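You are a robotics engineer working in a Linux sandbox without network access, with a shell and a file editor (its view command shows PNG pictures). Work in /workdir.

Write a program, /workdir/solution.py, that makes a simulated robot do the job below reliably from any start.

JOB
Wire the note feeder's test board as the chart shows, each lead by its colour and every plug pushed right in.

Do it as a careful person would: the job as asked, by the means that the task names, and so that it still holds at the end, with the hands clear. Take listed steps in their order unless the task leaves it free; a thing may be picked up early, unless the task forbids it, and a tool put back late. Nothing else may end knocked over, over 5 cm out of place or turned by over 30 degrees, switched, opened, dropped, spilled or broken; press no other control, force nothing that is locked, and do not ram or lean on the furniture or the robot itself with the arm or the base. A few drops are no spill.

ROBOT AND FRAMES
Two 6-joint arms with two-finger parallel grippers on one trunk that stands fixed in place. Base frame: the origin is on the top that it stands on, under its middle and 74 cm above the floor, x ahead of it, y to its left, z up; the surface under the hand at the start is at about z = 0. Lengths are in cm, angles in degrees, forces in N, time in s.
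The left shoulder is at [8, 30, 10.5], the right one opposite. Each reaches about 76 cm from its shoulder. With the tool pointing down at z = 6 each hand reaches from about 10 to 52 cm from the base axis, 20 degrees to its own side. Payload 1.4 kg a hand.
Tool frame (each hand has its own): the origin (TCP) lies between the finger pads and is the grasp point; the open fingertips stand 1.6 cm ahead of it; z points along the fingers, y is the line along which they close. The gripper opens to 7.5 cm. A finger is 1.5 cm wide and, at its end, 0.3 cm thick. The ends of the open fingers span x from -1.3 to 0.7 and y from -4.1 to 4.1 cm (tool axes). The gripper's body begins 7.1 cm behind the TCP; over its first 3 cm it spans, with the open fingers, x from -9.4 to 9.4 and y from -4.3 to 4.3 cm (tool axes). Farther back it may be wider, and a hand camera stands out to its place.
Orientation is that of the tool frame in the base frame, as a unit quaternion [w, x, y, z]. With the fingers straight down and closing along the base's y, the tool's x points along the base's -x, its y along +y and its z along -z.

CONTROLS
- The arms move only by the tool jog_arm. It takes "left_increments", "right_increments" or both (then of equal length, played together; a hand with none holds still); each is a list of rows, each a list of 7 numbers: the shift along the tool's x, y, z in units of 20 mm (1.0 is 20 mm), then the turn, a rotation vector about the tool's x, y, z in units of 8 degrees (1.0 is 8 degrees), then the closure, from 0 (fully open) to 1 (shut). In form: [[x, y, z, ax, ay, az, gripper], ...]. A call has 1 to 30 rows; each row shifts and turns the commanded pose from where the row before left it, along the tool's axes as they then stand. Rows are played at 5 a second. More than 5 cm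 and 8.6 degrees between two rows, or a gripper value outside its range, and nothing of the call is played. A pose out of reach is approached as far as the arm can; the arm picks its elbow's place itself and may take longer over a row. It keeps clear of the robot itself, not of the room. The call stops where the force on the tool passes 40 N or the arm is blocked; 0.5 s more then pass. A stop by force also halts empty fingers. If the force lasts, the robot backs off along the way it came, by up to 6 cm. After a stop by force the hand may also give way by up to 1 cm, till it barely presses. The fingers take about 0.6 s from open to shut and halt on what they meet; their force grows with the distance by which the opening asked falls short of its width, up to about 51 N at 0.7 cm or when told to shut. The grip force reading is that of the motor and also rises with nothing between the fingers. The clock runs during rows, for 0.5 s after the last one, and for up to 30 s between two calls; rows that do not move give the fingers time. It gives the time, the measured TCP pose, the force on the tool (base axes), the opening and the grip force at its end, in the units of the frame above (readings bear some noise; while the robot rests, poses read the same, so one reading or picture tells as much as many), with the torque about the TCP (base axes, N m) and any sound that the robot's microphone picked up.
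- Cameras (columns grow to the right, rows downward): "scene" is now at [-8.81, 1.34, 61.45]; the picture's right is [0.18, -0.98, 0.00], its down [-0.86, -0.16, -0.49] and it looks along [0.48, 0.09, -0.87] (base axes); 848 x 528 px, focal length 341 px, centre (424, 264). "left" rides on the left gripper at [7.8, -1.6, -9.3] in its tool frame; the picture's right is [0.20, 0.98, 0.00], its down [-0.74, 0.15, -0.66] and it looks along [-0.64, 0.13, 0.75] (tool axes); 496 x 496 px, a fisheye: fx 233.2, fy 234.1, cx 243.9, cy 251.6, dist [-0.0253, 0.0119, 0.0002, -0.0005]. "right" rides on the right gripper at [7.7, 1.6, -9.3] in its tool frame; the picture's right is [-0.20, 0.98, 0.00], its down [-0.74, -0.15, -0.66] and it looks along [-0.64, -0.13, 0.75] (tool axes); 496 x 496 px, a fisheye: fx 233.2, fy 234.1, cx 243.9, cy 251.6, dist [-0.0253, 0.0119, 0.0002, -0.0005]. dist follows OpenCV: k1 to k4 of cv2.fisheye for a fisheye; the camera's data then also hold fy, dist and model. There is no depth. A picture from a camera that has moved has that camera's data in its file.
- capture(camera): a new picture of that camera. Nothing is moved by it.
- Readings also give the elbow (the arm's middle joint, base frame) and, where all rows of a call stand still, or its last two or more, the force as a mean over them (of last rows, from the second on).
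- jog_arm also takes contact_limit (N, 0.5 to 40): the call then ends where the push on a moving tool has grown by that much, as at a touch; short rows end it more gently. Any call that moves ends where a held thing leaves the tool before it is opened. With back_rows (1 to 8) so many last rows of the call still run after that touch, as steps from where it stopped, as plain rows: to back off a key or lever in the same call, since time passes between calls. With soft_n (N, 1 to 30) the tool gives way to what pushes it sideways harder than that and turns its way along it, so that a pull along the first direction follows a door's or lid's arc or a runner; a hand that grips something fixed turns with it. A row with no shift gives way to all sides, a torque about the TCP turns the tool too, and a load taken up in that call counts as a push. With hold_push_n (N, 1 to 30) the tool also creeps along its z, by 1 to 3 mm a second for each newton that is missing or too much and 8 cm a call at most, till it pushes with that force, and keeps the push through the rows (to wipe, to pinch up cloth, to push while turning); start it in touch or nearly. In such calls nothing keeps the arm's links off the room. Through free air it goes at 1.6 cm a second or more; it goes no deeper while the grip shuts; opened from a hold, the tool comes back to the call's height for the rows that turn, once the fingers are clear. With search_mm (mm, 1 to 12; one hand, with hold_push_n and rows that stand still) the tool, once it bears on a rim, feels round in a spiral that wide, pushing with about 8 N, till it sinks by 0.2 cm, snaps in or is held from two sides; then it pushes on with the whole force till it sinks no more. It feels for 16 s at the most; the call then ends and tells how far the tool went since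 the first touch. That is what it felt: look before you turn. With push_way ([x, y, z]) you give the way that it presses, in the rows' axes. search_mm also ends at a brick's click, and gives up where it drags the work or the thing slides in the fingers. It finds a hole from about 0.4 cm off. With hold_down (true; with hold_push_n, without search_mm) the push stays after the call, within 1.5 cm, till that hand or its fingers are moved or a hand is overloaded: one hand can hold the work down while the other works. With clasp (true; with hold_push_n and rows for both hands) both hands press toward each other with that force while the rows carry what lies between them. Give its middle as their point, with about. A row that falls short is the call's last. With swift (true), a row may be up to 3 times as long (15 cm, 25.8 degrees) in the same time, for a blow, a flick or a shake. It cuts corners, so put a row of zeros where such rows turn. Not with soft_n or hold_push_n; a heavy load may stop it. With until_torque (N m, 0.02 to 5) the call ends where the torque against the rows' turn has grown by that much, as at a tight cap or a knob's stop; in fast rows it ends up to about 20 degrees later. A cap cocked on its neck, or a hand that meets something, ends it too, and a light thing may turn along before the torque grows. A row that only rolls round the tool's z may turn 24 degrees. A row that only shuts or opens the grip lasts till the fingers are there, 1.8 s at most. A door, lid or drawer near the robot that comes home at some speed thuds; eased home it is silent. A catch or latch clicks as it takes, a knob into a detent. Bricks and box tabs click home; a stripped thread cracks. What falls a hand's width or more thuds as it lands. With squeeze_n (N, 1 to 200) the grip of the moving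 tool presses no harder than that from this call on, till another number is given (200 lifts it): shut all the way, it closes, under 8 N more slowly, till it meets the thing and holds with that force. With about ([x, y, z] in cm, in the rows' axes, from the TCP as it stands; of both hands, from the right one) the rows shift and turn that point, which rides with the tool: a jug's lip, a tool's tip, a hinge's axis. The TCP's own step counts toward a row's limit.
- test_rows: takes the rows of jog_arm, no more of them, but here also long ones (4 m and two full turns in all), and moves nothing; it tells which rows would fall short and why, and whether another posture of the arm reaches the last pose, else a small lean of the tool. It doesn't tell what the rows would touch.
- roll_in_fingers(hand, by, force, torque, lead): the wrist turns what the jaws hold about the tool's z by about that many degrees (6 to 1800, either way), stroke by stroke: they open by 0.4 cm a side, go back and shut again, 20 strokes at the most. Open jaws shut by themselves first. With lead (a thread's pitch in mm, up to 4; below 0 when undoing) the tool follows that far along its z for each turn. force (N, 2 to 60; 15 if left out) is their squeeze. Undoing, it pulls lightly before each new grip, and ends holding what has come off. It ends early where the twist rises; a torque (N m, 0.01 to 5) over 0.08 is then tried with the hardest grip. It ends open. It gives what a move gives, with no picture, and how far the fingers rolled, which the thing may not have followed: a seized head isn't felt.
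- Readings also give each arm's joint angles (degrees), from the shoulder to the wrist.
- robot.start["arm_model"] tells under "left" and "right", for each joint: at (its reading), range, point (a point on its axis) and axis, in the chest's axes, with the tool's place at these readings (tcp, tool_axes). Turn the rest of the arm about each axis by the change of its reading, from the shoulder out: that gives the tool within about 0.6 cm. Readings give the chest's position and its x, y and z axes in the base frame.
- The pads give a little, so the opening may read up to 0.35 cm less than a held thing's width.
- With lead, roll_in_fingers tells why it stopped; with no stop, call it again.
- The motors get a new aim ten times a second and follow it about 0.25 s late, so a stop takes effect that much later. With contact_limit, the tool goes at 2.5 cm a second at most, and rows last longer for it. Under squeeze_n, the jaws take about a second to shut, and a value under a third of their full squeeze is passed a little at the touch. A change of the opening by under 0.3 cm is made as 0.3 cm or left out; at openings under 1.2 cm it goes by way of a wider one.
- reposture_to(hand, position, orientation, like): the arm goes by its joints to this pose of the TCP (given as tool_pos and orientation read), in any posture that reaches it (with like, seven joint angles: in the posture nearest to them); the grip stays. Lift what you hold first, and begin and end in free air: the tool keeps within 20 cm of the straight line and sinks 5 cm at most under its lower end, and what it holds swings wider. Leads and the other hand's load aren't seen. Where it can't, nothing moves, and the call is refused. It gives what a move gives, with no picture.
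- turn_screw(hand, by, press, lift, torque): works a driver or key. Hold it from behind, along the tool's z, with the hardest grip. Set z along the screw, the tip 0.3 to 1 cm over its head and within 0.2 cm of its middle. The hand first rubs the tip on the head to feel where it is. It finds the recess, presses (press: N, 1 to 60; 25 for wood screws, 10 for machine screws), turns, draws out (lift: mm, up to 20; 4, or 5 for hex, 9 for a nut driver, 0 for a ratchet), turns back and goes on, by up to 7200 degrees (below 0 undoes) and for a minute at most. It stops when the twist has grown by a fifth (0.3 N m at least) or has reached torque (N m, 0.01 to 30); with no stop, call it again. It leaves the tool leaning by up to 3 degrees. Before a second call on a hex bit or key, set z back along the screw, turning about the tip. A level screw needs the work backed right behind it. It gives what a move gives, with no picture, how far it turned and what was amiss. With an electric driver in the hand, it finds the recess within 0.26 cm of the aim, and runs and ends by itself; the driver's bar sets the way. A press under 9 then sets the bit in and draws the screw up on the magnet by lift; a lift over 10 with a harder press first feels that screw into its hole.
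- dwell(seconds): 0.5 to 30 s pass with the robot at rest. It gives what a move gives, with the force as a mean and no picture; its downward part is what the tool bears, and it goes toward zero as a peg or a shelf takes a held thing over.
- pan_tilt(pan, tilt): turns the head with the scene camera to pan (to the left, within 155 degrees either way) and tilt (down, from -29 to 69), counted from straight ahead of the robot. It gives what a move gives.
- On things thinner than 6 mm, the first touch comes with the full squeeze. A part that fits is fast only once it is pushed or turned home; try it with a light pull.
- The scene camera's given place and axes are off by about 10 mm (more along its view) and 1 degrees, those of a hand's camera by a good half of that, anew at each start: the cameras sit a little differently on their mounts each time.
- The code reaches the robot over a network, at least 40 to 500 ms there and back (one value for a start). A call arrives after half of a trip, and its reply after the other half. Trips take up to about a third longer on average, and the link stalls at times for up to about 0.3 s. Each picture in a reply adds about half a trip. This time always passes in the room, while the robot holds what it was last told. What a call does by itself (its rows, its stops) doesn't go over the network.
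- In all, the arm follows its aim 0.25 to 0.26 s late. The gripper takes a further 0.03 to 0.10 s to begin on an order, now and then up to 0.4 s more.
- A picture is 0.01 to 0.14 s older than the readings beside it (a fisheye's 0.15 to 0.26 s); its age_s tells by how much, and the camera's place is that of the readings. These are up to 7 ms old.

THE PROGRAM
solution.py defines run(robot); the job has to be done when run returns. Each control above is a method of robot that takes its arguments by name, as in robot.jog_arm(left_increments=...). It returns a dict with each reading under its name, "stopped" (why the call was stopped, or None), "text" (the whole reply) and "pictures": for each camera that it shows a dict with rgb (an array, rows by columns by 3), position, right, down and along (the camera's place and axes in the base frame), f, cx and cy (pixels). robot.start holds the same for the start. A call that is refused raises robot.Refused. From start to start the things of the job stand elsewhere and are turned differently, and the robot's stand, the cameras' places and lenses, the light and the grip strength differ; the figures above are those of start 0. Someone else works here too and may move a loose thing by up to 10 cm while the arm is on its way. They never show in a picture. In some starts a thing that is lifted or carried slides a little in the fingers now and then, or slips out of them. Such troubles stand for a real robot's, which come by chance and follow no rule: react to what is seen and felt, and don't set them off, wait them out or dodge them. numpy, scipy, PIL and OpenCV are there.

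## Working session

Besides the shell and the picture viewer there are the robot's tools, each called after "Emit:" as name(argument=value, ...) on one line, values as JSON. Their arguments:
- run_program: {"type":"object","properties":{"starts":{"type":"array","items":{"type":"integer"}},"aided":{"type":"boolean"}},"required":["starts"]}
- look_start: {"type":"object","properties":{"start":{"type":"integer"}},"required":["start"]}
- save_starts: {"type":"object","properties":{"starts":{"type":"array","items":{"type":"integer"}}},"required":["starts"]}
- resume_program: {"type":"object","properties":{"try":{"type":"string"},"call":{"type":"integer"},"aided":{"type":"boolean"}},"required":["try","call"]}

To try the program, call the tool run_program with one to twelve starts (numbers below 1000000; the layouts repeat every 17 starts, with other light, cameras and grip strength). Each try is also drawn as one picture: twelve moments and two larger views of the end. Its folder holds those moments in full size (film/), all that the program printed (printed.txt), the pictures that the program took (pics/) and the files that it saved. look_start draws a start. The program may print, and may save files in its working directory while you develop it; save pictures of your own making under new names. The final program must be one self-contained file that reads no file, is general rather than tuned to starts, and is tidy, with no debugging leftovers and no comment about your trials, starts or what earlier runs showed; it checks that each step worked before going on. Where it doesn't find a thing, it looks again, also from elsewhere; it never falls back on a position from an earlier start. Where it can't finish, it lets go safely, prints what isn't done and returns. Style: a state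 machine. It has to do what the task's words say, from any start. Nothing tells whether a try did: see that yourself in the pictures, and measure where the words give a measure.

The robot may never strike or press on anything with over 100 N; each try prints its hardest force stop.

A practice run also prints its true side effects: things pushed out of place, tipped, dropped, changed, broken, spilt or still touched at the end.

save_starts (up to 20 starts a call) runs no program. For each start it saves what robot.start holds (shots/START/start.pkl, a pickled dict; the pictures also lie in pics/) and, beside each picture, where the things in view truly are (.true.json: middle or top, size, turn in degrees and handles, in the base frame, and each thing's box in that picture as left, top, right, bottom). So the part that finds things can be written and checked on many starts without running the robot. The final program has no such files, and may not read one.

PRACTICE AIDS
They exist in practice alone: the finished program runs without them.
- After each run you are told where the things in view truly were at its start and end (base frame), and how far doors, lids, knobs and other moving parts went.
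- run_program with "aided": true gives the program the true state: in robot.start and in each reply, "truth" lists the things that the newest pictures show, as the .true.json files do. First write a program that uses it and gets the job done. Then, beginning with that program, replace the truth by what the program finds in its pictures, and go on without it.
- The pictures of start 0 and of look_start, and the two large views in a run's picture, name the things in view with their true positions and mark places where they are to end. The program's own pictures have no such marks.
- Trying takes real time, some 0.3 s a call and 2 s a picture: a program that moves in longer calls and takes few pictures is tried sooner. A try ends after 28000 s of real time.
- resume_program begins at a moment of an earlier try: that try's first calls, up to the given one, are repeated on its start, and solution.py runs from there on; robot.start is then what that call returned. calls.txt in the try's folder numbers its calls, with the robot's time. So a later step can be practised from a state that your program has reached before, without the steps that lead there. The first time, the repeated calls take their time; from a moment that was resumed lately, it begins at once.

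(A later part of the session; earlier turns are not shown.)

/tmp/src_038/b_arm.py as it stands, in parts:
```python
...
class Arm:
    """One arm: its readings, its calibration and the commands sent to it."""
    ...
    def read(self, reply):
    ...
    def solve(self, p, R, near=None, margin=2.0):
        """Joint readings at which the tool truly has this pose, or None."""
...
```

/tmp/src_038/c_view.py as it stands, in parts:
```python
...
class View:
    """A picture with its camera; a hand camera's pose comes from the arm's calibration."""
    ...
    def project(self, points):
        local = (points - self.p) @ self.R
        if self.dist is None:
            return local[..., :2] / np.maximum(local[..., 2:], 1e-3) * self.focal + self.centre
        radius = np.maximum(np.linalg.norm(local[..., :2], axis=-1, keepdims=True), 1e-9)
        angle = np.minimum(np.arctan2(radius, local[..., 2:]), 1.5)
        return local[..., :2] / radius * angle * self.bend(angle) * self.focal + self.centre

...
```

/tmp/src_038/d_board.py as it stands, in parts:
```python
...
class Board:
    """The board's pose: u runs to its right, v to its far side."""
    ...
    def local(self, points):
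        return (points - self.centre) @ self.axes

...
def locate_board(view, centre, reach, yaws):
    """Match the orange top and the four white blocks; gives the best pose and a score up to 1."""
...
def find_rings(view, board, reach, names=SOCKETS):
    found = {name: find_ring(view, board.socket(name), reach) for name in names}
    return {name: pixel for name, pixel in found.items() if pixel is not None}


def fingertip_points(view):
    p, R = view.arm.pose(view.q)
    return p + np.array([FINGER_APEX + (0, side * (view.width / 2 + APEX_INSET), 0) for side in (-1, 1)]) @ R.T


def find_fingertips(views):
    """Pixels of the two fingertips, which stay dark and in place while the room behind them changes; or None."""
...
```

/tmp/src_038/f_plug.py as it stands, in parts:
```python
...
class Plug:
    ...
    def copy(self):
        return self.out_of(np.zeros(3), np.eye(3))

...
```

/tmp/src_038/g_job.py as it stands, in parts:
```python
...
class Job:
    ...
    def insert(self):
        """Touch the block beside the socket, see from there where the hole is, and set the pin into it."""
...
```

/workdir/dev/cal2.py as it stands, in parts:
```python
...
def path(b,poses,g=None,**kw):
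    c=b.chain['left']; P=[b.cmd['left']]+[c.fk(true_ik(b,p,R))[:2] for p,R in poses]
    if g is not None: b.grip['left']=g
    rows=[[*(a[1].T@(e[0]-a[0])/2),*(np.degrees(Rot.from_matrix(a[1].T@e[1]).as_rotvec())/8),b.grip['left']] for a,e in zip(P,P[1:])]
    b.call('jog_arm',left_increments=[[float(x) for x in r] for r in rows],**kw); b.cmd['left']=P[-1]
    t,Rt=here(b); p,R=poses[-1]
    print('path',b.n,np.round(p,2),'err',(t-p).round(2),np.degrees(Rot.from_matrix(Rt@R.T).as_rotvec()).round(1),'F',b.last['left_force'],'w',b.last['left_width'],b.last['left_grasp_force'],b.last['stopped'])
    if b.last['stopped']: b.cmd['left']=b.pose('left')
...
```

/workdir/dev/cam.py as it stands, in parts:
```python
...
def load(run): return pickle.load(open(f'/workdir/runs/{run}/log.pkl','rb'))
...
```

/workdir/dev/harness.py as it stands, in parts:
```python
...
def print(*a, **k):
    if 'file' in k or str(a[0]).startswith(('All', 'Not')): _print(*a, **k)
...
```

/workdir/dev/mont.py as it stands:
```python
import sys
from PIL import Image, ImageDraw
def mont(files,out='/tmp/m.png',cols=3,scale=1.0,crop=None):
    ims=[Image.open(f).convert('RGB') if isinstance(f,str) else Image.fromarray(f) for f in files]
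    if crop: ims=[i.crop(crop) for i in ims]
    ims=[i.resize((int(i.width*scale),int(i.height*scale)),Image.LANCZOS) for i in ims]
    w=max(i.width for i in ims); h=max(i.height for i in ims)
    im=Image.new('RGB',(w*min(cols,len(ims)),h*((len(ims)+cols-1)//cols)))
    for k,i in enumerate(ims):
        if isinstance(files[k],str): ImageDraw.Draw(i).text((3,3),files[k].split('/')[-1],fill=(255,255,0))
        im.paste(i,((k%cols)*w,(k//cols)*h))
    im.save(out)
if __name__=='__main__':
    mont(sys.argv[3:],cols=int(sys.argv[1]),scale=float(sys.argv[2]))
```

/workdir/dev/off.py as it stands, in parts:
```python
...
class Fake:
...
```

Emit:
run_program(starts=[401,402,403,404,405,406,407,408,409,410,411,412], aided=false)

```text
start 401: the program ran to its end; ended at 1333 s after 773 calls; force stops 1, the hardest at 42 N; side effects: none; picture: runs/038_start401/film.png
truly, at the start (base frame, cm): red lead middle [27.9, 5.3, 0.3]; red plug middle [37.5, 7.3, 0.6], turned 81.0 degrees; red plug middle [37.5, 3.3, 0.6], turned -80.0 degrees; yellow lead middle [27.9, -1.5, 0.3]; yellow plug middle [37.5, 0.5, 0.6], turned 81.0 degrees; yellow plug middle [37.5, -3.5, 0.6], turned -80.0 degrees; blue lead middle [33.7, 52.0, 0.3]; blue plug middle [33.8, 61.8, 0.6], turned 135.0 degrees; blue plug middle [37.7, 61.0, 0.6], turned 22.0 degrees; black lead middle [20.0, -9.2, 0.3]; black plug middle [29.1, -5.7, 0.6], turned 90.0 degrees; black plug middle [29.7, -9.6, 0.6], turned -71.0 degrees; test board middle [31.9, 29.7, 3.1], turned -104.0 degrees; wiring chart middle [59.2, 27.1, 13.3], turned -90.0 degrees
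truly, at the end (base frame, cm): red lead middle [38.7, 41.5, 12.8]; red plug middle [31.8, 41.2, 5.8], turned 28.0 degrees; red plug middle [37.6, 39.8, 5.8], turned -24.0 degrees; yellow lead middle [29.1, 31.0, 14.4]; yellow plug middle [27.4, 23.8, 5.8], turned 68.0 degrees; yellow plug middle [30.8, 37.3, 5.8], turned 51.0 degrees; blue lead middle [29.8, 21.7, 11.8]; blue plug middle [32.3, 18.4, 5.8], turned -9.0 degrees; blue plug middle [26.4, 19.9, 5.8], turned -91.0 degrees; black lead middle [35.1, 29.7, 13.8]; black plug middle [33.2, 22.3, 5.8], turned 130.0 degrees; black plug middle [36.6, 35.9, 5.8], turned 60.0 degrees; test board middle [32.0, 29.8, 3.0], turned -104.0 degrees; yellow t-shirt middle [46.6, 87.8, 3.2], its own corners (two of the hem, then the upper outer ends) [[47.0, 79.9, 0.1], [46.2, 87.1, 0.1], [56.4, 92.7, 0.1], [38.9, 82.3, 0.1]], the middle of its top edge [48.8, 96.2, 0.5], 20% lying open
All eight plugs are in.

start 402: the program ran to its end; ended at 1585 s after 777 calls; force stops 0; side effects: none; picture: runs/038_start402/film.png
truly, at the start (base frame, cm): red lead middle [20.0, -0.7, 0.3]; red plug middle [28.6, 3.8, 0.6], turned 95.0 degrees; red plug middle [29.7, 0.0, 0.6], turned -63.0 degrees; yellow lead middle [22.0, -7.2, 0.3]; yellow plug middle [31.3, -4.3, 0.6], turned 85.0 degrees; yellow plug middle [31.7, -8.2, 0.6], turned -73.0 degrees; blue lead middle [40.1, 44.3, 0.3]; blue plug middle [36.7, 53.5, 0.6], turned 159.0 degrees; blue plug middle [40.7, 54.0, 0.6], turned 14.0 degrees; black lead middle [25.0, -15.3, 0.3]; black plug middle [34.1, -11.8, 0.6], turned 88.0 degrees; black plug middle [34.7, -15.8, 0.6], turned -69.0 degrees; test board middle [29.9, 26.6, 3.0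], turned -78.0 degrees; wiring chart middle [55.3, 25.3, 13.3], turned -89.0 degrees
truly, at the end (base frame, cm): red lead middle [30.9, 38.8, 13.5]; red plug middle [24.8, 36.8, 5.8], turned 3.0 degrees; red plug middle [30.7, 37.9, 5.8], turned 0.0 degrees; yellow lead middle [25.9, 25.4, 12.2]; yellow plug middle [25.6, 32.8, 5.8], turned 66.0 degrees; yellow plug middle [28.4, 19.1, 5.8], turned -132.0 degrees; blue lead middle [31.1, 18.0, 12.4]; blue plug middle [35.1, 16.4, 5.8], turned 11.0 degrees; blue plug middle [29.2, 15.2, 5.8], turned -92.0 degrees; black lead middle [37.0, 28.7, 12.3]; black plug middle [31.5, 34.0, 5.8], turned 61.0 degrees; black plug middle [34.3, 20.3, 5.8], turned -47.0 degrees; test board middle [30.0, 26.6, 3.0], turned -78.0 degrees; yellow t-shirt middle [41.6, 82.8, 3.2], its own corners (two of the hem, then the upper outer ends) [[42.0, 74.9, 0.1], [41.2, 82.1, 0.1], [51.4, 87.7, 0.1], [33.9, 77.3, 0.1]], the middle of its top edge [43.8, 91.2, 0.5], 20% lying open; wiring chart middle [55.3, 25.3, 13.3], turned -89.0 degrees
All eight plugs are in.

start 403: the program ran to its end; ended at 1381 s after 845 calls; force stops 0; side effects: none; picture: runs/038_start403/film.png
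truly, at the start (base frame, cm): red lead middle [25.2, -1.8, 0.3]; red plug middle [33.6, 3.1, 0.6], turned 101.0 degrees; red plug middle [34.9, -0.6, 0.6], turned -67.0 degrees; yellow lead middle [27.9, -6.7, 0.3]; yellow plug middle [37.5, -4.5, 0.6], turned 87.0 degrees; yellow plug middle [37.5, -8.5, 0.6], turned -82.0 degrees; blue lead middle [40.5, 52.2, 0.3]; blue plug middle [36.3, 61.0, 0.6], turned -178.0 degrees; blue plug middle [40.2, 61.9, 0.6], turned 25.0 degrees; black lead middle [34.9, -18.4, 0.3]; black plug middle [43.3, -13.4, 0.6], turned 98.0 degrees; black plug middle [44.6, -17.2, 0.6], turned -59.0 degrees; test board middle [30.0, 26.2, 3.0], turned -100.0 degrees; wiring chart middle [59.5, 21.3, 13.3], turned -87.0 degrees
truly, at the end (base frame, cm): red lead middle [34.5, 39.2, 9.1]; red plug middle [29.0, 37.5, 5.8], turned -32.0 degrees; red plug middle [34.9, 36.5, 6.1], turned -34.0 degrees; yellow lead middle [27.8, 27.1, 14.6]; yellow plug middle [25.9, 19.8, 5.8], turned 64.0 degrees; yellow plug middle [28.3, 33.6, 5.8], turned 46.0 degrees; blue lead middle [28.6, 17.6, 12.1]; blue plug middle [31.1, 14.8, 5.8], turned -13.0 degrees; blue plug middle [25.2, 15.9, 5.8], turned -102.0 degrees; black lead middle [32.0, 26.0, 14.2]; black plug middle [31.8, 18.8, 5.8], turned 76.0 degrees; black plug middle [34.2, 32.6, 5.8], turned 54.0 degrees; test board middle [30.0, 26.2, 3.0], turned -100.0 degrees; yellow t-shirt middle [46.6, 82.8, 3.2], its own corners (two of the hem, then the upper outer ends) [[47.0, 74.9, 0.1], [46.2, 82.1, 0.1], [56.4, 87.7, 0.1], [38.9, 77.3, 0.1]], the middle of its top edge [48.8, 91.2, 0.5], 20% lying open
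All eight plugs are in.

start 404: the program ran to its end; ended at 1273 s after 776 calls; force stops 0; side effects: none; picture: runs/038_start404/film.png
truly, at the start (base frame, cm): red lead middle [29.0, 6.6, 0.3]; red plug middle [38.4, 9.0, 0.6], turned 82.0 degrees; red plug middle [38.7, 5.0, 0.6], turned -69.0 degrees; yellow lead middle [27.3, 0.4, 0.3]; yellow plug middle [37.1, 1.4, 0.6], turned -27.0 degrees; yellow plug middle [36.6, -2.6, 0.6], turned -117.0 degrees; blue lead middle [36.8, 62.3, 0.3]; blue plug middle [36.3, 72.0, 0.6], turned 160.0 degrees; blue plug middle [40.3, 71.4, 0.6], turned 2.0 degrees; black lead middle [39.4, -3.6, 0.3]; black plug middle [49.1, -3.7, 0.6], turned 62.0 degrees; black plug middle [48.2, -7.6, 0.6], turned -87.0 degrees; test board middle [33.8, 31.6, 3.0], turned -76.0 degrees; wiring chart middle [60.9, 33.2, 13.3], turned -91.0 degrees
truly, at the end (base frame, cm): red lead middle [34.3, 44.2, 13.4]; red plug middle [28.2, 41.6, 5.8], turned 38.0 degrees; red plug middle [34.0, 43.0, 5.8], turned -9.0 degrees; yellow lead middle [32.1, 31.1, 14.5]; yellow plug middle [29.2, 37.7, 5.8], turned -124.0 degrees; yellow plug middle [32.6, 24.1, 5.8], turned -100.0 degrees; blue lead middle [37.5, 21.8, 14.0]; blue plug middle [39.4, 21.7, 5.8], turned 6.0 degrees; blue plug middle [33.6, 20.2, 5.8], turned -89.0 degrees; black lead middle [35.9, 32.0, 14.2]; black plug middle [38.4, 25.6, 5.8], turned 87.0 degrees; black plug middle [35.0, 39.1, 5.8], turned 65.0 degrees; test board middle [33.8, 31.6, 3.0], turned -76.0 degrees; wiring chart middle [60.9, 33.2, 13.3], turned -91.0 degrees; yellow t-shirt middle [46.6, 87.8, 3.2], its own corners (two of the hem, then the upper outer ends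) [[47.0, 79.9, 0.1], [46.2, 87.1, 0.1], [56.4, 92.7, 0.1], [38.9, 82.3, 0.1]], the middle of its top edge [48.8, 96.2, 0.5], 20% lying open
  return _methods._mean(a, axis=axis, dtype=dtype,
  ret = ret.dtype.type(ret / rcount)
All eight plugs are in.

start 405: the program ran to its end; ended at 1358 s after 808 calls; force stops 0; side effects: none; picture: runs/038_start405/film.png
truly, at the start (base frame, cm): red lead middle [24.5, 1.0, 0.3]; red plug middle [34.1, 2.8, 0.6], turned 76.0 degrees; red plug middle [34.0, -1.2, 0.6], turned -79.0 degrees; yellow lead middle [27.5, -6.7, 0.3]; yellow plug middle [37.0, -4.3, 0.6], turned -103.0 degrees; yellow plug middle [37.1, -8.3, 0.6], turned 170.0 degrees; blue lead middle [40.8, 46.3, 0.3]; blue plug middle [38.8, 55.9, 0.6], turned 177.0 degrees; blue plug middle [42.9, 56.1, 0.6], turned 179.0 degrees; black lead middle [34.9, -7.1, 0.3]; black plug middle [44.1, -10.8, 0.6], turned -123.0 degrees; black plug middle [41.7, -14.1, 0.6], turned -123.0 degrees; test board middle [31.8, 24.9, 3.1], turned -101.0 degrees; wiring chart middle [59.1, 23.8, 13.3], turned -89.0 degrees
truly, at the end (base frame, cm): red lead middle [38.1, 37.4, 12.1]; red plug middle [30.9, 36.3, 5.8], turned 9.0 degrees; red plug middle [36.8, 35.2, 5.8], turned -26.0 degrees; yellow lead middle [30.5, 25.0, 14.1]; yellow plug middle [30.2, 32.3, 5.8], turned -133.0 degrees; yellow plug middle [27.6, 18.6, 5.8], turned -113.0 degrees; blue lead middle [29.9, 17.0, 11.9]; blue plug middle [32.7, 13.5, 5.8], turned -20.0 degrees; blue plug middle [26.8, 14.7, 5.8], turned -110.0 degrees; black lead middle [32.8, 25.0, 13.5]; black plug middle [33.4, 17.5, 5.8], turned 81.0 degrees; black plug middle [36.1, 31.2, 5.8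], turned 71.0 degrees; test board middle [31.8, 24.9, 3.0], turned -101.0 degrees; yellow t-shirt middle [46.6, 82.8, 3.2], its own corners (two of the hem, then the upper outer ends) [[47.0, 74.9, 0.1], [46.2, 82.1, 0.1], [56.4, 87.7, 0.1], [38.9, 77.3, 0.1]], the middle of its top edge [48.8, 91.2, 0.5], 20% lying open
  return _methods._mean(a, axis=axis, dtype=dtype,
  ret = ret.dtype.type(ret / rcount)
pick: the left hand shut to 0.0 cm, not on a plug's body
All eight plugs are in.

start 406: the program ran to its end; ended at 3917 s after 1874 calls; force stops 0; side effects: none; picture: runs/038_start406/film.png
truly, at the start (base frame, cm): red lead middle [24.1, 9.3, 0.3]; red plug middle [33.8, 10.3, 0.6], turned 73.0 degrees; red plug middle [33.4, 6.3, 0.6], turned -85.0 degrees; yellow lead middle [24.4, -2.6, 0.3]; yellow plug middle [33.3, 1.2, 0.6], turned 83.0 degrees; yellow plug middle [34.1, -2.8, 0.6], turned -174.0 degrees; blue lead middle [42.7, 57.7, 0.3]; blue plug middle [36.3, 65.0, 0.6], turned -162.0 degrees; blue plug middle [39.7, 67.0, 0.6], turned 41.0 degrees; black lead middle [35.0, -3.1, 0.3]; black plug middle [41.9, 3.7, 0.6], turned 107.0 degrees; black plug middle [44.0, 0.3, 0.6], turned -44.0 degrees; test board middle [32.9, 32.3, 3.0], turned -82.0 degrees; wiring chart middle [59.8, 26.1, 13.3], turned -90.0 degrees
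truly, at the end (base frame, cm): red lead middle [24.1, 9.3, 0.3]; red plug middle [33.8, 10.3, 0.6], turned 73.0 degrees; red plug middle [33.4, 6.3, 0.6], turned -85.0 degrees; yellow lead middle [24.4, -2.6, 0.3]; yellow plug middle [33.3, 1.2, 0.6], turned 83.0 degrees; yellow plug middle [34.1, -2.8, 0.6], turned -174.0 degrees; blue lead middle [42.7, 57.7, 0.3]; blue plug middle [39.7, 67.0, 0.6], turned 41.0 degrees; black lead middle [35.0, -3.1, 0.3]; black plug middle [41.9, 3.7, 0.6], turned 107.0 degrees; black plug middle [44.0, 0.3, 0.6], turned -44.0 degrees; test board middle [32.9, 32.3, 3.0], turned -82.0 degrees; yellow t-shirt middle [46.6, 87.8, 3.2], its own corners (two of the hem, then the upper outer ends) [[47.0, 79.9, 0.1], [46.2, 87.1, 0.1], [56.4, 92.7, 0.1], [38.9, 82.3, 0.1]], the middle of its top edge [48.8, 96.2, 0.5], 20% lying open
ibrate: the right camera did not show enough of the sockets and its fingertips
calibrate: the right camera did not show enough of the sockets and its fingertips
calibrate: the right camera did not show enough of the sockets and its fingertips
calibrate: the right camera did not show enough of the sockets and its fingertips
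calibrate: the right camera did not show enough of the sockets and its fingertips
calibrate: the right camera did not show enough of the sockets and its fingertips
calibrate: the right camera did not show enough of the sockets and its fingertips
calibrate: the right camera did not show enough of the sockets and its fingertips
calibrate: the right camera did not show enough of the sockets and its fingertips
calibrate: the right camera did not show enough of the sockets and its fingertips
calibrate: the right camera did not show enough of the sockets and its fingertips
calibrate: the right camera did not show enough of the sockets and its fingertips
calibrate: the right camera did not show enough of the sockets and its fingertips
calibrate: the right camera did not show enough of the sockets and its fingertips
calibrate: the right camera did not show enough of the sockets and its fingertips
calibrate: the right camera did not show enough of the sockets and its fingertips
calibrate: the right camera did not show enough of the sockets and its fingertips
calibrate: the right camera did not show enough of the sockets and its fingertips
calibrate: the right camera did not show enough of the sockets and its fingertips
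calibrate: the right camera did not show enough of the sockets and its fingertips
calibrate: the right camera did not show enough of the sockets and its fingertips
calibrate: the right camera did not show enough of the sockets and its fingertips
calibrate: the right camera did not show enough of the sockets and its fingertips
calibrate: the right camera did not show enough of the sockets and its fingertips
calibrate: the right camera did not show enough of the sockets and its fingertips
calibrate: the right camera did not show enough of the sockets and its fingertips
calibrate: the right camera did not show enough of the sockets and its fingertips
calibrate: the right camera did not show enough of the sockets and its fingertips
calibrate: the right camera did not show enough of the sockets and its fingertips
Not done: no plug was seen right in at BATTERY +, BATTERY -, MOTOR -, MOTOR +, SWITCH IN, SWITCH OUT, BUTTON IN, BUTTON OUT.

start 407: the program ran to its end; ended at 1330 s after 767 calls; force stops 5, the hardest at 45 N; side effects: none; picture: runs/038_start407/film.png
truly, at the start (base frame, cm): red lead middle [23.3, 5.6, 0.3]; red plug middle [32.6, 8.5, 0.6], turned 85.0 degrees; red plug middle [33.0, 4.5, 0.6], turned -75.0 degrees; yellow lead middle [27.9, -1.5, 0.3]; yellow plug middle [37.5, 0.5, 0.6], turned 86.0 degrees; yellow plug middle [37.5, -3.5, 0.6], turned -79.0 degrees; blue lead middle [38.7, 53.1, 0.3]; blue plug middle [43.1, 61.9, 0.6], turned 108.0 degrees; blue plug middle [46.3, 59.4, 0.6], turned 63.0 degrees; black lead middle [36.9, 0.6, 0.3]; black plug middle [46.4, 2.8, 0.6], turned -84.0 degrees; black plug middle [46.5, -1.2, 0.6], turned -86.0 degrees; test board middle [30.8, 33.4, 3.1], turned -92.0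 degrees; wiring chart middle [59.2, 31.0, 13.3], turned -88.0 degrees
truly, at the end (base frame, cm): red lead middle [36.0, 42.6, 9.3]; red plug middle [28.3, 44.5, 5.8], turned 26.0 degrees; red plug middle [34.3, 44.3, 5.8], turned -21.0 degrees; yellow lead middle [29.1, 33.8, 14.3]; yellow plug middle [27.6, 26.5, 5.8], turned 86.0 degrees; yellow plug middle [28.1, 40.5, 5.8], turned 56.0 degrees; blue lead middle [30.5, 25.1, 12.4]; blue plug middle [33.5, 22.3, 5.8], turned 1.0 degrees; blue plug middle [27.5, 22.5, 5.8], turned -80.0 degrees; black lead middle [31.6, 33.6, 13.3]; black plug middle [33.6, 26.3, 5.8], turned 87.0 degrees; black plug middle [34.1, 40.3, 5.8], turned 98.0 degrees; test board middle [30.9, 33.4, 3.0], turned -92.0 degrees; wiring chart middle [59.2, 31.0, 13.3], turned -88.0 degrees; yellow t-shirt middle [46.6, 87.8, 3.2], its own corners (two of the hem, then the upper outer ends) [[47.0, 79.9, 0.1], [46.2, 87.1, 0.1], [56.4, 92.7, 0.1], [38.9, 82.3, 0.1]], the middle of its top edge [48.8, 96.2, 0.5], 20% lying open
All eight plugs are in.

start 408: the program ran to its end; ended at 1511 s after 732 calls; force stops 0; side effects: none; picture: runs/038_start408/film.png
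truly, at the start (base frame, cm): red lead middle [20.0, -0.1, 0.3]; red plug middle [28.6, 4.3, 0.6], turned 99.0 degrees; red plug middle [29.8, 0.5, 0.6], turned 79.0 degrees; yellow lead middle [24.0, -5.8, 0.3]; yellow plug middle [33.4, -3.3, 0.6], turned 76.0 degrees; yellow plug middle [33.5, -7.3, 0.6], turned -80.0 degrees; blue lead middle [38.6, 50.1, 0.3]; blue plug middle [38.3, 59.9, 0.6], turned 156.0 degrees; blue plug middle [42.3, 59.1, 0.6], turned -2.0 degrees; black lead middle [18.3, -19.7, 0.3]; black plug middle [25.5, -13.2, 0.6], turned 109.0 degrees; black plug middle [27.6, -16.6, 0.6], turned -48.0 degrees; wiring chart middle [54.0, 24.4, 13.3], turned -91.0 degrees; test board middle [24.2, 28.9, 3.0], turned -91.0 degrees
truly, at the end (base frame, cm): red lead middle [28.2, 40.7, 11.6]; red plug middle [27.5, 39.8, 5.8], turned -18.0 degrees; red plug middle [21.5, 40.0, 5.8], turned -119.0 degrees; yellow lead middle [25.8, 28.9, 12.2]; yellow plug middle [21.1, 22.0, 5.8], turned 49.0 degrees; yellow plug middle [21.4, 36.0, 5.8], turned -41.0 degrees; blue lead middle [23.6, 19.9, 12.5]; blue plug middle [27.0, 17.9, 5.8], turned -1.0 degrees; blue plug middle [21.0, 18.0, 5.8], turned -99.0 degrees; black lead middle [25.1, 28.9, 13.2]; black plug middle [27.1, 21.9, 5.8], turned 68.0 degrees; black plug middle [27.4, 35.8, 5.8], turned 56.0 degrees; test board middle [24.2, 28.9, 3.0], turned -91.0 degrees; yellow t-shirt middle [41.6, 82.8, 3.2], its own corners (two of the hem, then the upper outer ends) [[42.0, 74.9, 0.1], [41.2, 82.1, 0.1], [51.4, 87.7, 0.1], [33.9, 77.3, 0.1]], the middle of its top edge [43.8, 91.2, 0.5], 20% lying open; wiring chart middle [54.0, 24.4, 13.3], turned -91.0 degrees
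  return _methods._mean(a, axis=axis, dtype=dtype,
  ret = ret.dtype.type(ret / rcount)
All eight plugs are in.

start 409: the program ran to its end; ended at 1386 s after 802 calls; force stops 1, the hardest at 40 N; side effects: none; picture: runs/038_start409/film.png
truly, at the start (base frame, cm): red lead middle [26.6, 7.7, 0.3]; red plug middle [36.5, 8.8, 0.6], turned 70.0 degrees; red plug middle [35.7, 5.9, 0.6], turned 29.0 degrees; yellow lead middle [28.1, -0.2, 0.3]; yellow plug middle [37.8, 1.1, 0.6], turned 85.0 degrees; yellow plug middle [37.5, -2.9, 0.6], turned -79.0 degrees; blue lead middle [30.8, 51.6, 0.3]; blue plug middle [33.5, 61.1, 0.6], turned 76.0 degrees; blue plug middle [37.0, 59.3, 0.6], turned 112.0 degrees; black lead middle [37.5, 2.2, 0.3]; black plug middle [47.4, 2.8, 0.6], turned 72.0 degrees; black plug middle [46.7, -1.1, 0.6], turned 48.0 degrees; test board middle [29.1, 31.9, 3.1], turned -103.0 degrees; wiring chart middle [59.2, 28.7, 13.3], turned -88.0 degrees
truly, at the end (base frame, cm): red lead middle [35.8, 44.5, 12.2]; red plug middle [29.1, 43.3, 5.8], turned 12.0 degrees; red plug middle [34.9, 41.9, 5.8], turned -25.0 degrees; yellow lead middle [30.7, 32.3, 12.1]; yellow plug middle [24.9, 25.8, 5.8], turned 74.0 degrees; yellow plug middle [28.2, 39.4, 5.8], turned -25.0 degrees; blue lead middle [26.8, 25.4, 11.6]; blue plug middle [29.8, 20.5, 5.8], turned 10.0 degrees; blue plug middle [23.9, 21.9, 5.8], turned -70.0 degrees; black lead middle [30.5, 32.6, 13.3]; black plug middle [30.7, 24.4, 5.8], turned 80.0 degrees; black plug middle [34.0, 38.0, 5.8], turned 47.0 degrees; test board middle [29.4, 31.9, 3.0], turned -104.0 degrees; wiring chart middle [59.2, 28.7, 13.3], turned -88.0 degrees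; yellow t-shirt middle [46.6, 87.8, 3.2], its own corners (two of the hem, then the upper outer ends) [[47.0, 79.9, 0.1], [46.2, 87.1, 0.1], [56.4, 92.7, 0.1], [38.9, 82.3, 0.1]], the middle of its top edge [48.8, 96.2, 0.5], 20% lying open
All eight plugs are in.

start 410: the program ran to its end; ended at 1495 s after 844 calls; force stops 0; side effects: none; picture: runs/038_start410/film.png
truly, at the start (base frame, cm): red lead middle [29.1, 7.1, 0.3]; red plug middle [38.8, 8.1, 0.6], turned 73.0 degrees; red plug middle [38.3, 4.1, 0.6], turned -85.0 degrees; yellow lead middle [27.2, -2.1, 0.3]; yellow plug middle [36.6, 0.6, 0.6], turned 83.0 degrees; yellow plug middle [36.9, -3.4, 0.6], turned -74.0 degrees; blue lead middle [41.1, 59.9, 0.3]; blue plug middle [43.9, 69.3, 0.6], turned 140.0 degrees; blue plug middle [47.4, 67.3, 0.6], turned -17.0 degrees; black lead middle [28.2, -12.6, 0.3]; black plug middle [37.1, -8.5, 0.6], turned 92.0 degrees; black plug middle [38.0, -12.4, 0.6], turned -65.0 degrees; test board middle [30.6, 32.2, 3.0], turned -97.0 degrees; wiring chart middle [59.9, 34.1, 13.3], turned -84.0 degrees
truly, at the end (base frame, cm): red lead middle [36.8, 41.9, 11.5]; red plug middle [29.0, 43.5, 5.8], turned 13.0 degrees; red plug middle [34.9, 42.7, 5.8], turned -18.0 degrees; yellow lead middle [30.8, 32.3, 12.9]; yellow plug middle [26.8, 25.6, 5.8], turned 56.0 degrees; yellow plug middle [28.5, 39.5, 5.8], turned 32.0 degrees; blue lead middle [28.8, 23.7, 11.6]; blue plug middle [32.3, 20.9, 5.8], turned -37.0 degrees; blue plug middle [26.3, 21.6, 5.8], turned -93.0 degrees; black lead middle [32.1, 32.2, 13.5]; black plug middle [32.7, 24.9, 5.8], turned 100.0 degrees; black plug middle [34.4, 38.7, 5.8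], turned 92.0 degrees; test board middle [30.6, 32.2, 3.0], turned -97.0 degrees; wiring chart middle [59.9, 34.1, 13.3], turned -84.0 degrees; yellow t-shirt middle [46.6, 87.8, 3.2], its own corners (two of the hem, then the upper outer ends) [[47.0, 79.9, 0.1], [46.2, 87.1, 0.1], [56.4, 92.7, 0.1], [38.9, 82.3, 0.1]], the middle of its top edge [48.8, 96.2, 0.5], 20% lying open
All eight plugs are in.

start 411: the program ran to its end; ended at 1485 s after 747 calls; force stops 0; side effects: none; picture: runs/038_start411/film.png
truly, at the start (base frame, cm): red lead middle [26.6, 5.8, 0.3]; red plug middle [35.9, 8.9, 0.6], turned 85.0 degrees; red plug middle [36.4, 4.9, 0.6], turned -79.0 degrees; yellow lead middle [26.8, 0.5, 0.3]; yellow plug middle [36.6, 1.0, 0.6], turned 78.0 degrees; yellow plug middle [35.9, -3.0, 0.6], turned -90.0 degrees; blue lead middle [40.7, 55.1, 0.3]; blue plug middle [41.2, 64.9, 0.6], turned 158.0 degrees; blue plug middle [45.1, 63.9, 0.6], turned 3.0 degrees; black lead middle [38.0, -10.7, 0.3]; black plug middle [44.7, -3.6, 0.6], turned 114.0 degrees; black plug middle [47.0, -6.8, 0.6], turned -43.0 degrees; test board middle [30.9, 32.2, 3.1], turned -88.0 degrees; wiring chart middle [61.3, 26.3, 13.3], turned -90.0 degrees
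truly, at the end (base frame, cm): red lead middle [34.2, 40.2, 12.0]; red plug middle [27.7, 43.1, 5.8], turned 107.0 degrees; red plug middle [33.7, 43.3, 5.8], turned 167.0 degrees; yellow lead middle [26.7, 31.1, 13.0]; yellow plug middle [27.8, 39.1, 5.8], turned 51.0 degrees; yellow plug middle [28.2, 25.1, 5.8], turned -102.0 degrees; blue lead middle [30.4, 23.9, 12.3]; blue plug middle [34.4, 21.3, 5.8], turned 0.0 degrees; blue plug middle [28.4, 21.1, 5.8], turned -110.0 degrees; black lead middle [32.4, 32.2, 14.0]; black plug middle [34.2, 25.3, 5.8], turned 82.0 degrees; black plug middle [33.8, 39.3, 5.8], turned 61.0 degrees; test board middle [31.0, 32.2, 3.0], turned -88.0 degrees; yellow t-shirt middle [46.6, 87.8, 3.2], its own corners (two of the hem, then the upper outer ends) [[47.0, 79.9, 0.1], [46.2, 87.1, 0.1], [56.4, 92.7, 0.1], [38.9, 82.3, 0.1]], the middle of its top edge [48.8, 96.2, 0.5], 20% lying open
  return _methods._mean(a, axis=axis, dtype=dtype,
  ret = ret.dtype.type(ret / rcount)
All eight plugs are in.

start 412: the program ran to its end; ended at 1450 s after 815 calls; force stops 0; side effects: none; picture: runs/038_start412/film.png
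truly, at the start (base frame, cm): red lead middle [26.3, 6.3, 0.3]; red plug middle [36.0, 7.5, 0.6], turned 74.0 degrees; red plug middle [35.7, 3.5, 0.6], turned -84.0 degrees; yellow lead middle [28.2, -1.7, 0.3]; yellow plug middle [37.7, 0.5, 0.6], turned 80.0 degrees; yellow plug middle [37.8, -3.5, 0.6], turned -78.0 degrees; blue lead middle [48.4, 62.1, 0.3]; blue plug middle [41.4, 68.9, 0.6], turned -157.0 degrees; blue plug middle [44.7, 71.1, 0.6], turned 46.0 degrees; black lead middle [34.5, -10.3, 0.3]; black plug middle [43.8, -7.3, 0.6], turned 85.0 degrees; black plug middle [44.2, -11.3, 0.6], turned -72.0 degrees; test board middle [31.4, 31.5, 3.0], turned -97.0 degrees; wiring chart middle [59.5, 27.5, 13.3], turned -84.0 degrees
truly, at the end (base frame, cm): red lead middle [37.0, 41.7, 12.7]; red plug middle [35.7, 42.0, 5.8], turned -13.0 degrees; red plug middle [29.8, 42.8, 5.8], turned -71.0 degrees; yellow lead middle [27.1, 31.9, 12.1]; yellow plug middle [29.3, 38.8, 5.8], turned 55.0 degrees; yellow plug middle [27.6, 24.9, 5.8], turned -107.0 degrees; blue lead middle [30.2, 23.5, 11.8]; blue plug middle [33.1, 20.2, 5.8], turned -27.0 degrees; blue plug middle [27.1, 20.9, 5.8], turned -94.0 degrees; black lead middle [32.9, 31.2, 12.2]; black plug middle [35.2, 38.0, 5.8], turned 66.0 degrees; black plug middle [33.5, 24.2, 5.8], turned -85.0 degrees; test board middle [31.4, 31.5, 3.0], turned -97.0 degrees; wiring chart middle [59.5, 27.5, 13.3], turned -84.0 degrees; yellow t-shirt middle [46.6, 87.8, 3.2], its own corners (two of the hem, then the upper outer ends) [[47.0, 79.9, 0.1], [46.2, 87.1, 0.1], [56.4, 92.7, 0.1], [38.9, 82.3, 0.1]], the middle of its top edge [48.8, 96.2, 0.5], 20% lying open
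  return _methods._mean(a, axis=axis, dtype=dtype,
  ret = ret.dtype.type(ret / rcount)
All eight plugs are in.
```

```bash
cd /workdir/runs/038_start406; ls pics | grep right | head -30; cat pics/$(ls pics | grep 'right.json' | sed -n 2p); python3 - <<'E'
import sys,glob,os,numpy as np
sys.path.insert(0,'/workdir/dev'); from mont import mont
from PIL import Image
f=sorted(glob.glob('pics/*_right.png'),key=lambda f:int(os.path.basename(f).split('_')[0]))
ims=[np.rot90(np.array(Image.open(x).convert('RGB')),2) for x in f[:12]]
p=np.percentile(np.array(ims[1:])[...,1],90,axis=0).astype(np.uint8)
mont(ims[:11]+[np.dstack([p]*3)],cols=4,scale=0.7,out='/tmp/m.png')
E
```

```text
000_right.json
000_right.png
046_right.json
046_right.png
048_right.json
048_right.png
051_right.json
051_right.png
053_right.json
053_right.png
056_right.json
056_right.png
058_right.json
058_right.png
061_right.json
061_right.png
063_right.json
063_right.png
066_right.json
066_right.png
068_right.json
068_right.png
071_right.json
071_right.png
073_right.json
073_right.png
1001_right.json
1001_right.png
1003_right.json
1003_right.png
{"position": [30.12, 1.92, 22.81], "right": [-0.7839, 0.2096, 0.5844], "down": [0.5773, -0.1003, 0.8104], "along": [0.2285, 0.9726, -0.0424], "f": 233.2, "cx": 243.9, "cy": 251.6, "fy": 234.1, "dist": [-0.0253, 0.0119, 0.0002, -0.0005], "model": "fisheye", "age_s": 0.181}
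```

View /tmp/m.png

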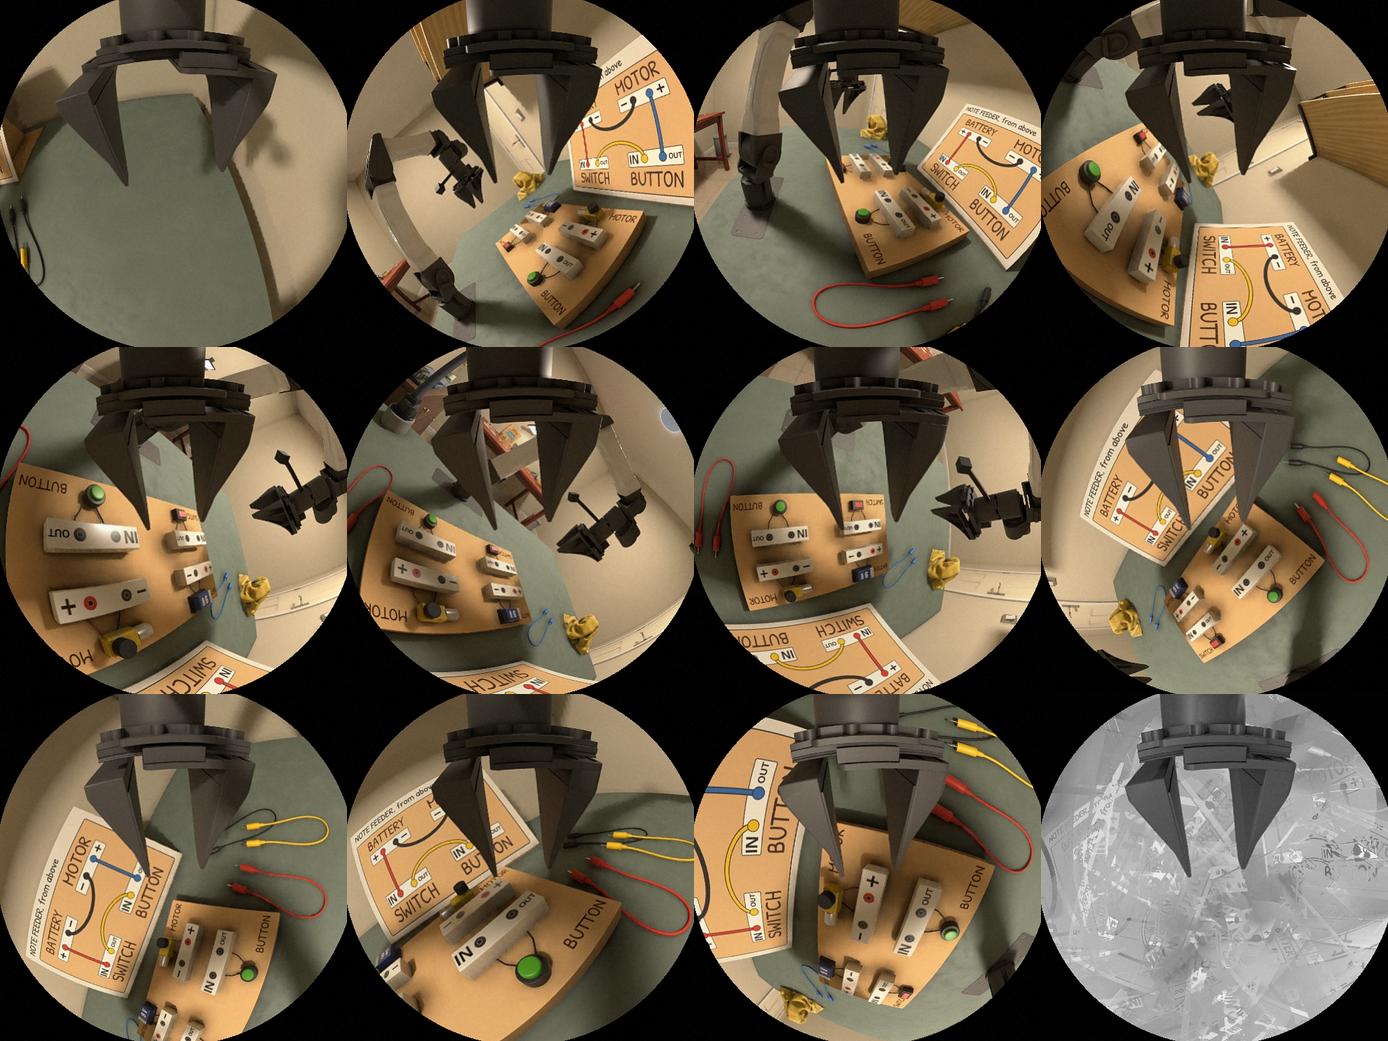

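Emit:
save_starts(starts=[406,403])

```text
shots/406: start.pkl, pics/000_scene.true.json, pics/000_right.true.json, pics/000_left.true.json
shots/403: start.pkl, pics/000_scene.true.json, pics/000_right.true.json, pics/000_left.true.json
```

```bash
cd /workdir/dev; cat >> off.py <<'E'
def plain_views(run, cam, A, lo=1, hi=10**9):
    """views of a clean-build run, from its pics folder"""
    out = []
    for f in sorted(glob.glob(f'/workdir/runs/{run}/pics/*_{cam}.png'), key=lambda f: int(os.path.basename(f).split('_')[0])):
        n = int(os.path.basename(f).split('_')[0])
        if lo <= n <= hi:
            p = json.load(open(f[:-3] + 'json')); p['rgb'] = cv2.imread(f)[..., ::-1].copy(); p['tag'] = n; arm = A.get(cam)
            if arm:
                raw = View(p); tool = raw.R @ arm.mount[1].T; e = arm.errors; arm.errors = 0 * e
                q = arm.solve(raw.p - tool @ arm.mount[0], tool, margin=-90); arm.errors = e
                if q is not None: arm.reading = arm.q = q
            v = View(p, arm); v.call = n; v.cam = cam; out.append(v)
    return out
E
sleep 15; ls ../shots/406
```

```text
pics
start.pkl
```

```bash
cd /workdir/dev; cat > t56.py <<'E'
exec(open('/workdir/dev/off.py').read())
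st=pickle.load(open('/workdir/shots/406/start.pkl','rb')); rob=Fake(st); A={h:Arm(rob,h) for h in('left','right')}
for a in A.values(): a.width=4.0
B=Board(32.9,32.3,-82)
allv=plain_views('038_start406','right',A,1,400)
ims=[]
for k in range(0,48,12):
    V=allv[k:k+12]; print([v.call for v in V])
    print('cast',A['right'].cast,'tips',find_fingertips(V),V[0].project(fingertip_points(V[0])))
    R=[locate_board(v,B.centre,6,B.yaw+np.arange(-8,9,2)) for v in V]
    print([(round(s,2),b and B.local(b.centre)[:2].round(1).tolist(),b and len(find_rings(v,b,1.5))) for v,(b,s) in zip(V,R)])
    bright = np.percentile([view.rgb[..., 1] for view in V], 90, axis=0).astype(np.float32)
    expected = V[0].project(fingertip_points(V[0]))
    left, top = expected.mean(0).round().astype(int) - (100, 45)
    window = cv2.resize(bright[top:top + 110, left:left + 200], None, fx=4, fy=4, interpolation=cv2.INTER_CUBIC)
    th=(np.percentile(window[-40:], 10) + np.percentile(window, 65)) / 2
    im=np.dstack([np.clip(window,0,255)]*3).astype(np.uint8); im[window<th,0]=200
    for x,y in (expected-(left,top))*4: cv2.circle(im,(int(x),int(y)),4,(0,255,0),-1)
    ims.append(im)
mont(ims,cols=2,scale=0.8,out='/tmp/m.png')
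E
python3 t56.py
```

```text
[46, 48, 51, 53, 56, 58, 61, 63, 66, 68, 71, 73]
cast [ 0.08 -0.01  0.01] tips [[206.51 244.88]
 [283.63 233.12]] [[204.44 228.52]
 [279.68 215.48]]
[(0.34, [-1.7, 1.1], 2), (0.18, [-3.1, 3.8], 1), (0.22, [-3.0, -2.0], 0), (0.28, [-4.2, -2.1], 0), (0.38, [-1.9, -3.1], 6), (0.5, [-3.0, -2.3], 6), (0.44, [-2.8, 1.6], 4), (0.33, [-1.8, 2.1], 2), (0.18, [-1.2, 2.0], 0), (0.45, [-0.9, -0.2], 6), (0.28, [-4.9, 1.6], 2), (0.25, [-1.5, 2.0], 1)]
[120, 122, 125, 127, 129, 131, 134, 136, 138, 140, 143, 145]
cast [ 0.08 -0.01  0.01] tips [[206.38 244.62]
 [283.64 233.12]] [[204.44 228.52]
 [279.68 215.48]]
[(0.34, [-1.7, 0.8], 2), (0.21, [-3.2, 0.8], 0), (0.22, [-6.2, -0.9], 1), (0.28, [-4.3, -2.4], 0), (0.38, [-1.9, -3.1], 6), (0.5, [-3.3, -2.3], 6), (0.44, [-2.8, 1.6], 5), (0.33, [-1.8, 2.1], 2), (0.18, [-1.3, 1.7], 0), (0.44, [-0.9, -0.2], 6), (0.28, [-4.9, 1.6], 2), (0.24, [-1.5, 2.0], 1)]
[188, 190, 192, 194, 196, 198, 201, 203, 205, 207, 210, 212]
cast [ 0.08 -0.01  0.01] tips [[206.36 244.88]
 [283.74 233.12]] [[204.44 228.52]
 [279.68 215.48]]
[(0.34, [-1.7, 1.1], 2), (0.18, [-3.4, 4.1], 2), (0.23, [-6.2, -0.9], 1), (0.27, [-1.9, -2.8], 2), (0.37, [-1.9, -3.1], 6), (0.5, [-3.3, -2.3], 6), (0.44, [-2.8, 1.6], 5), (0.33, [-1.8, 2.1], 2), (0.18, [-1.3, 1.7], 0), (0.44, [-0.9, -0.2], 6), (0.28, [-4.9, 1.6], 2), (0.24, [-1.5, 2.0], 1)]
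[253, 255, 257, 259, 261, 263, 266, 268, 270, 272, 274, 276]
cast [ 0.08 -0.01  0.01] tips [[206.32 244.62]
 [283.65 233.12]] [[204.44 228.52]
 [279.68 215.48]]
[(0.34, [-1.7, 0.8], 2), (0.18, [-3.2, 2.9], 2), (0.22, [-6.2, -0.9], 1), (0.28, [-4.2, -2.1], 0), (0.37, [-1.9, -3.1], 6), (0.5, [-3.0, -2.3], 6), (0.44, [-2.8, 1.6], 4), (0.32, [-1.8, 2.1], 2), (0.17, [-1.2, 2.0], 0), (0.46, [-0.9, -0.2], 6), (0.28, [-4.9, 1.6], 2), (0.25, [-1.5, 2.0], 1)]
```

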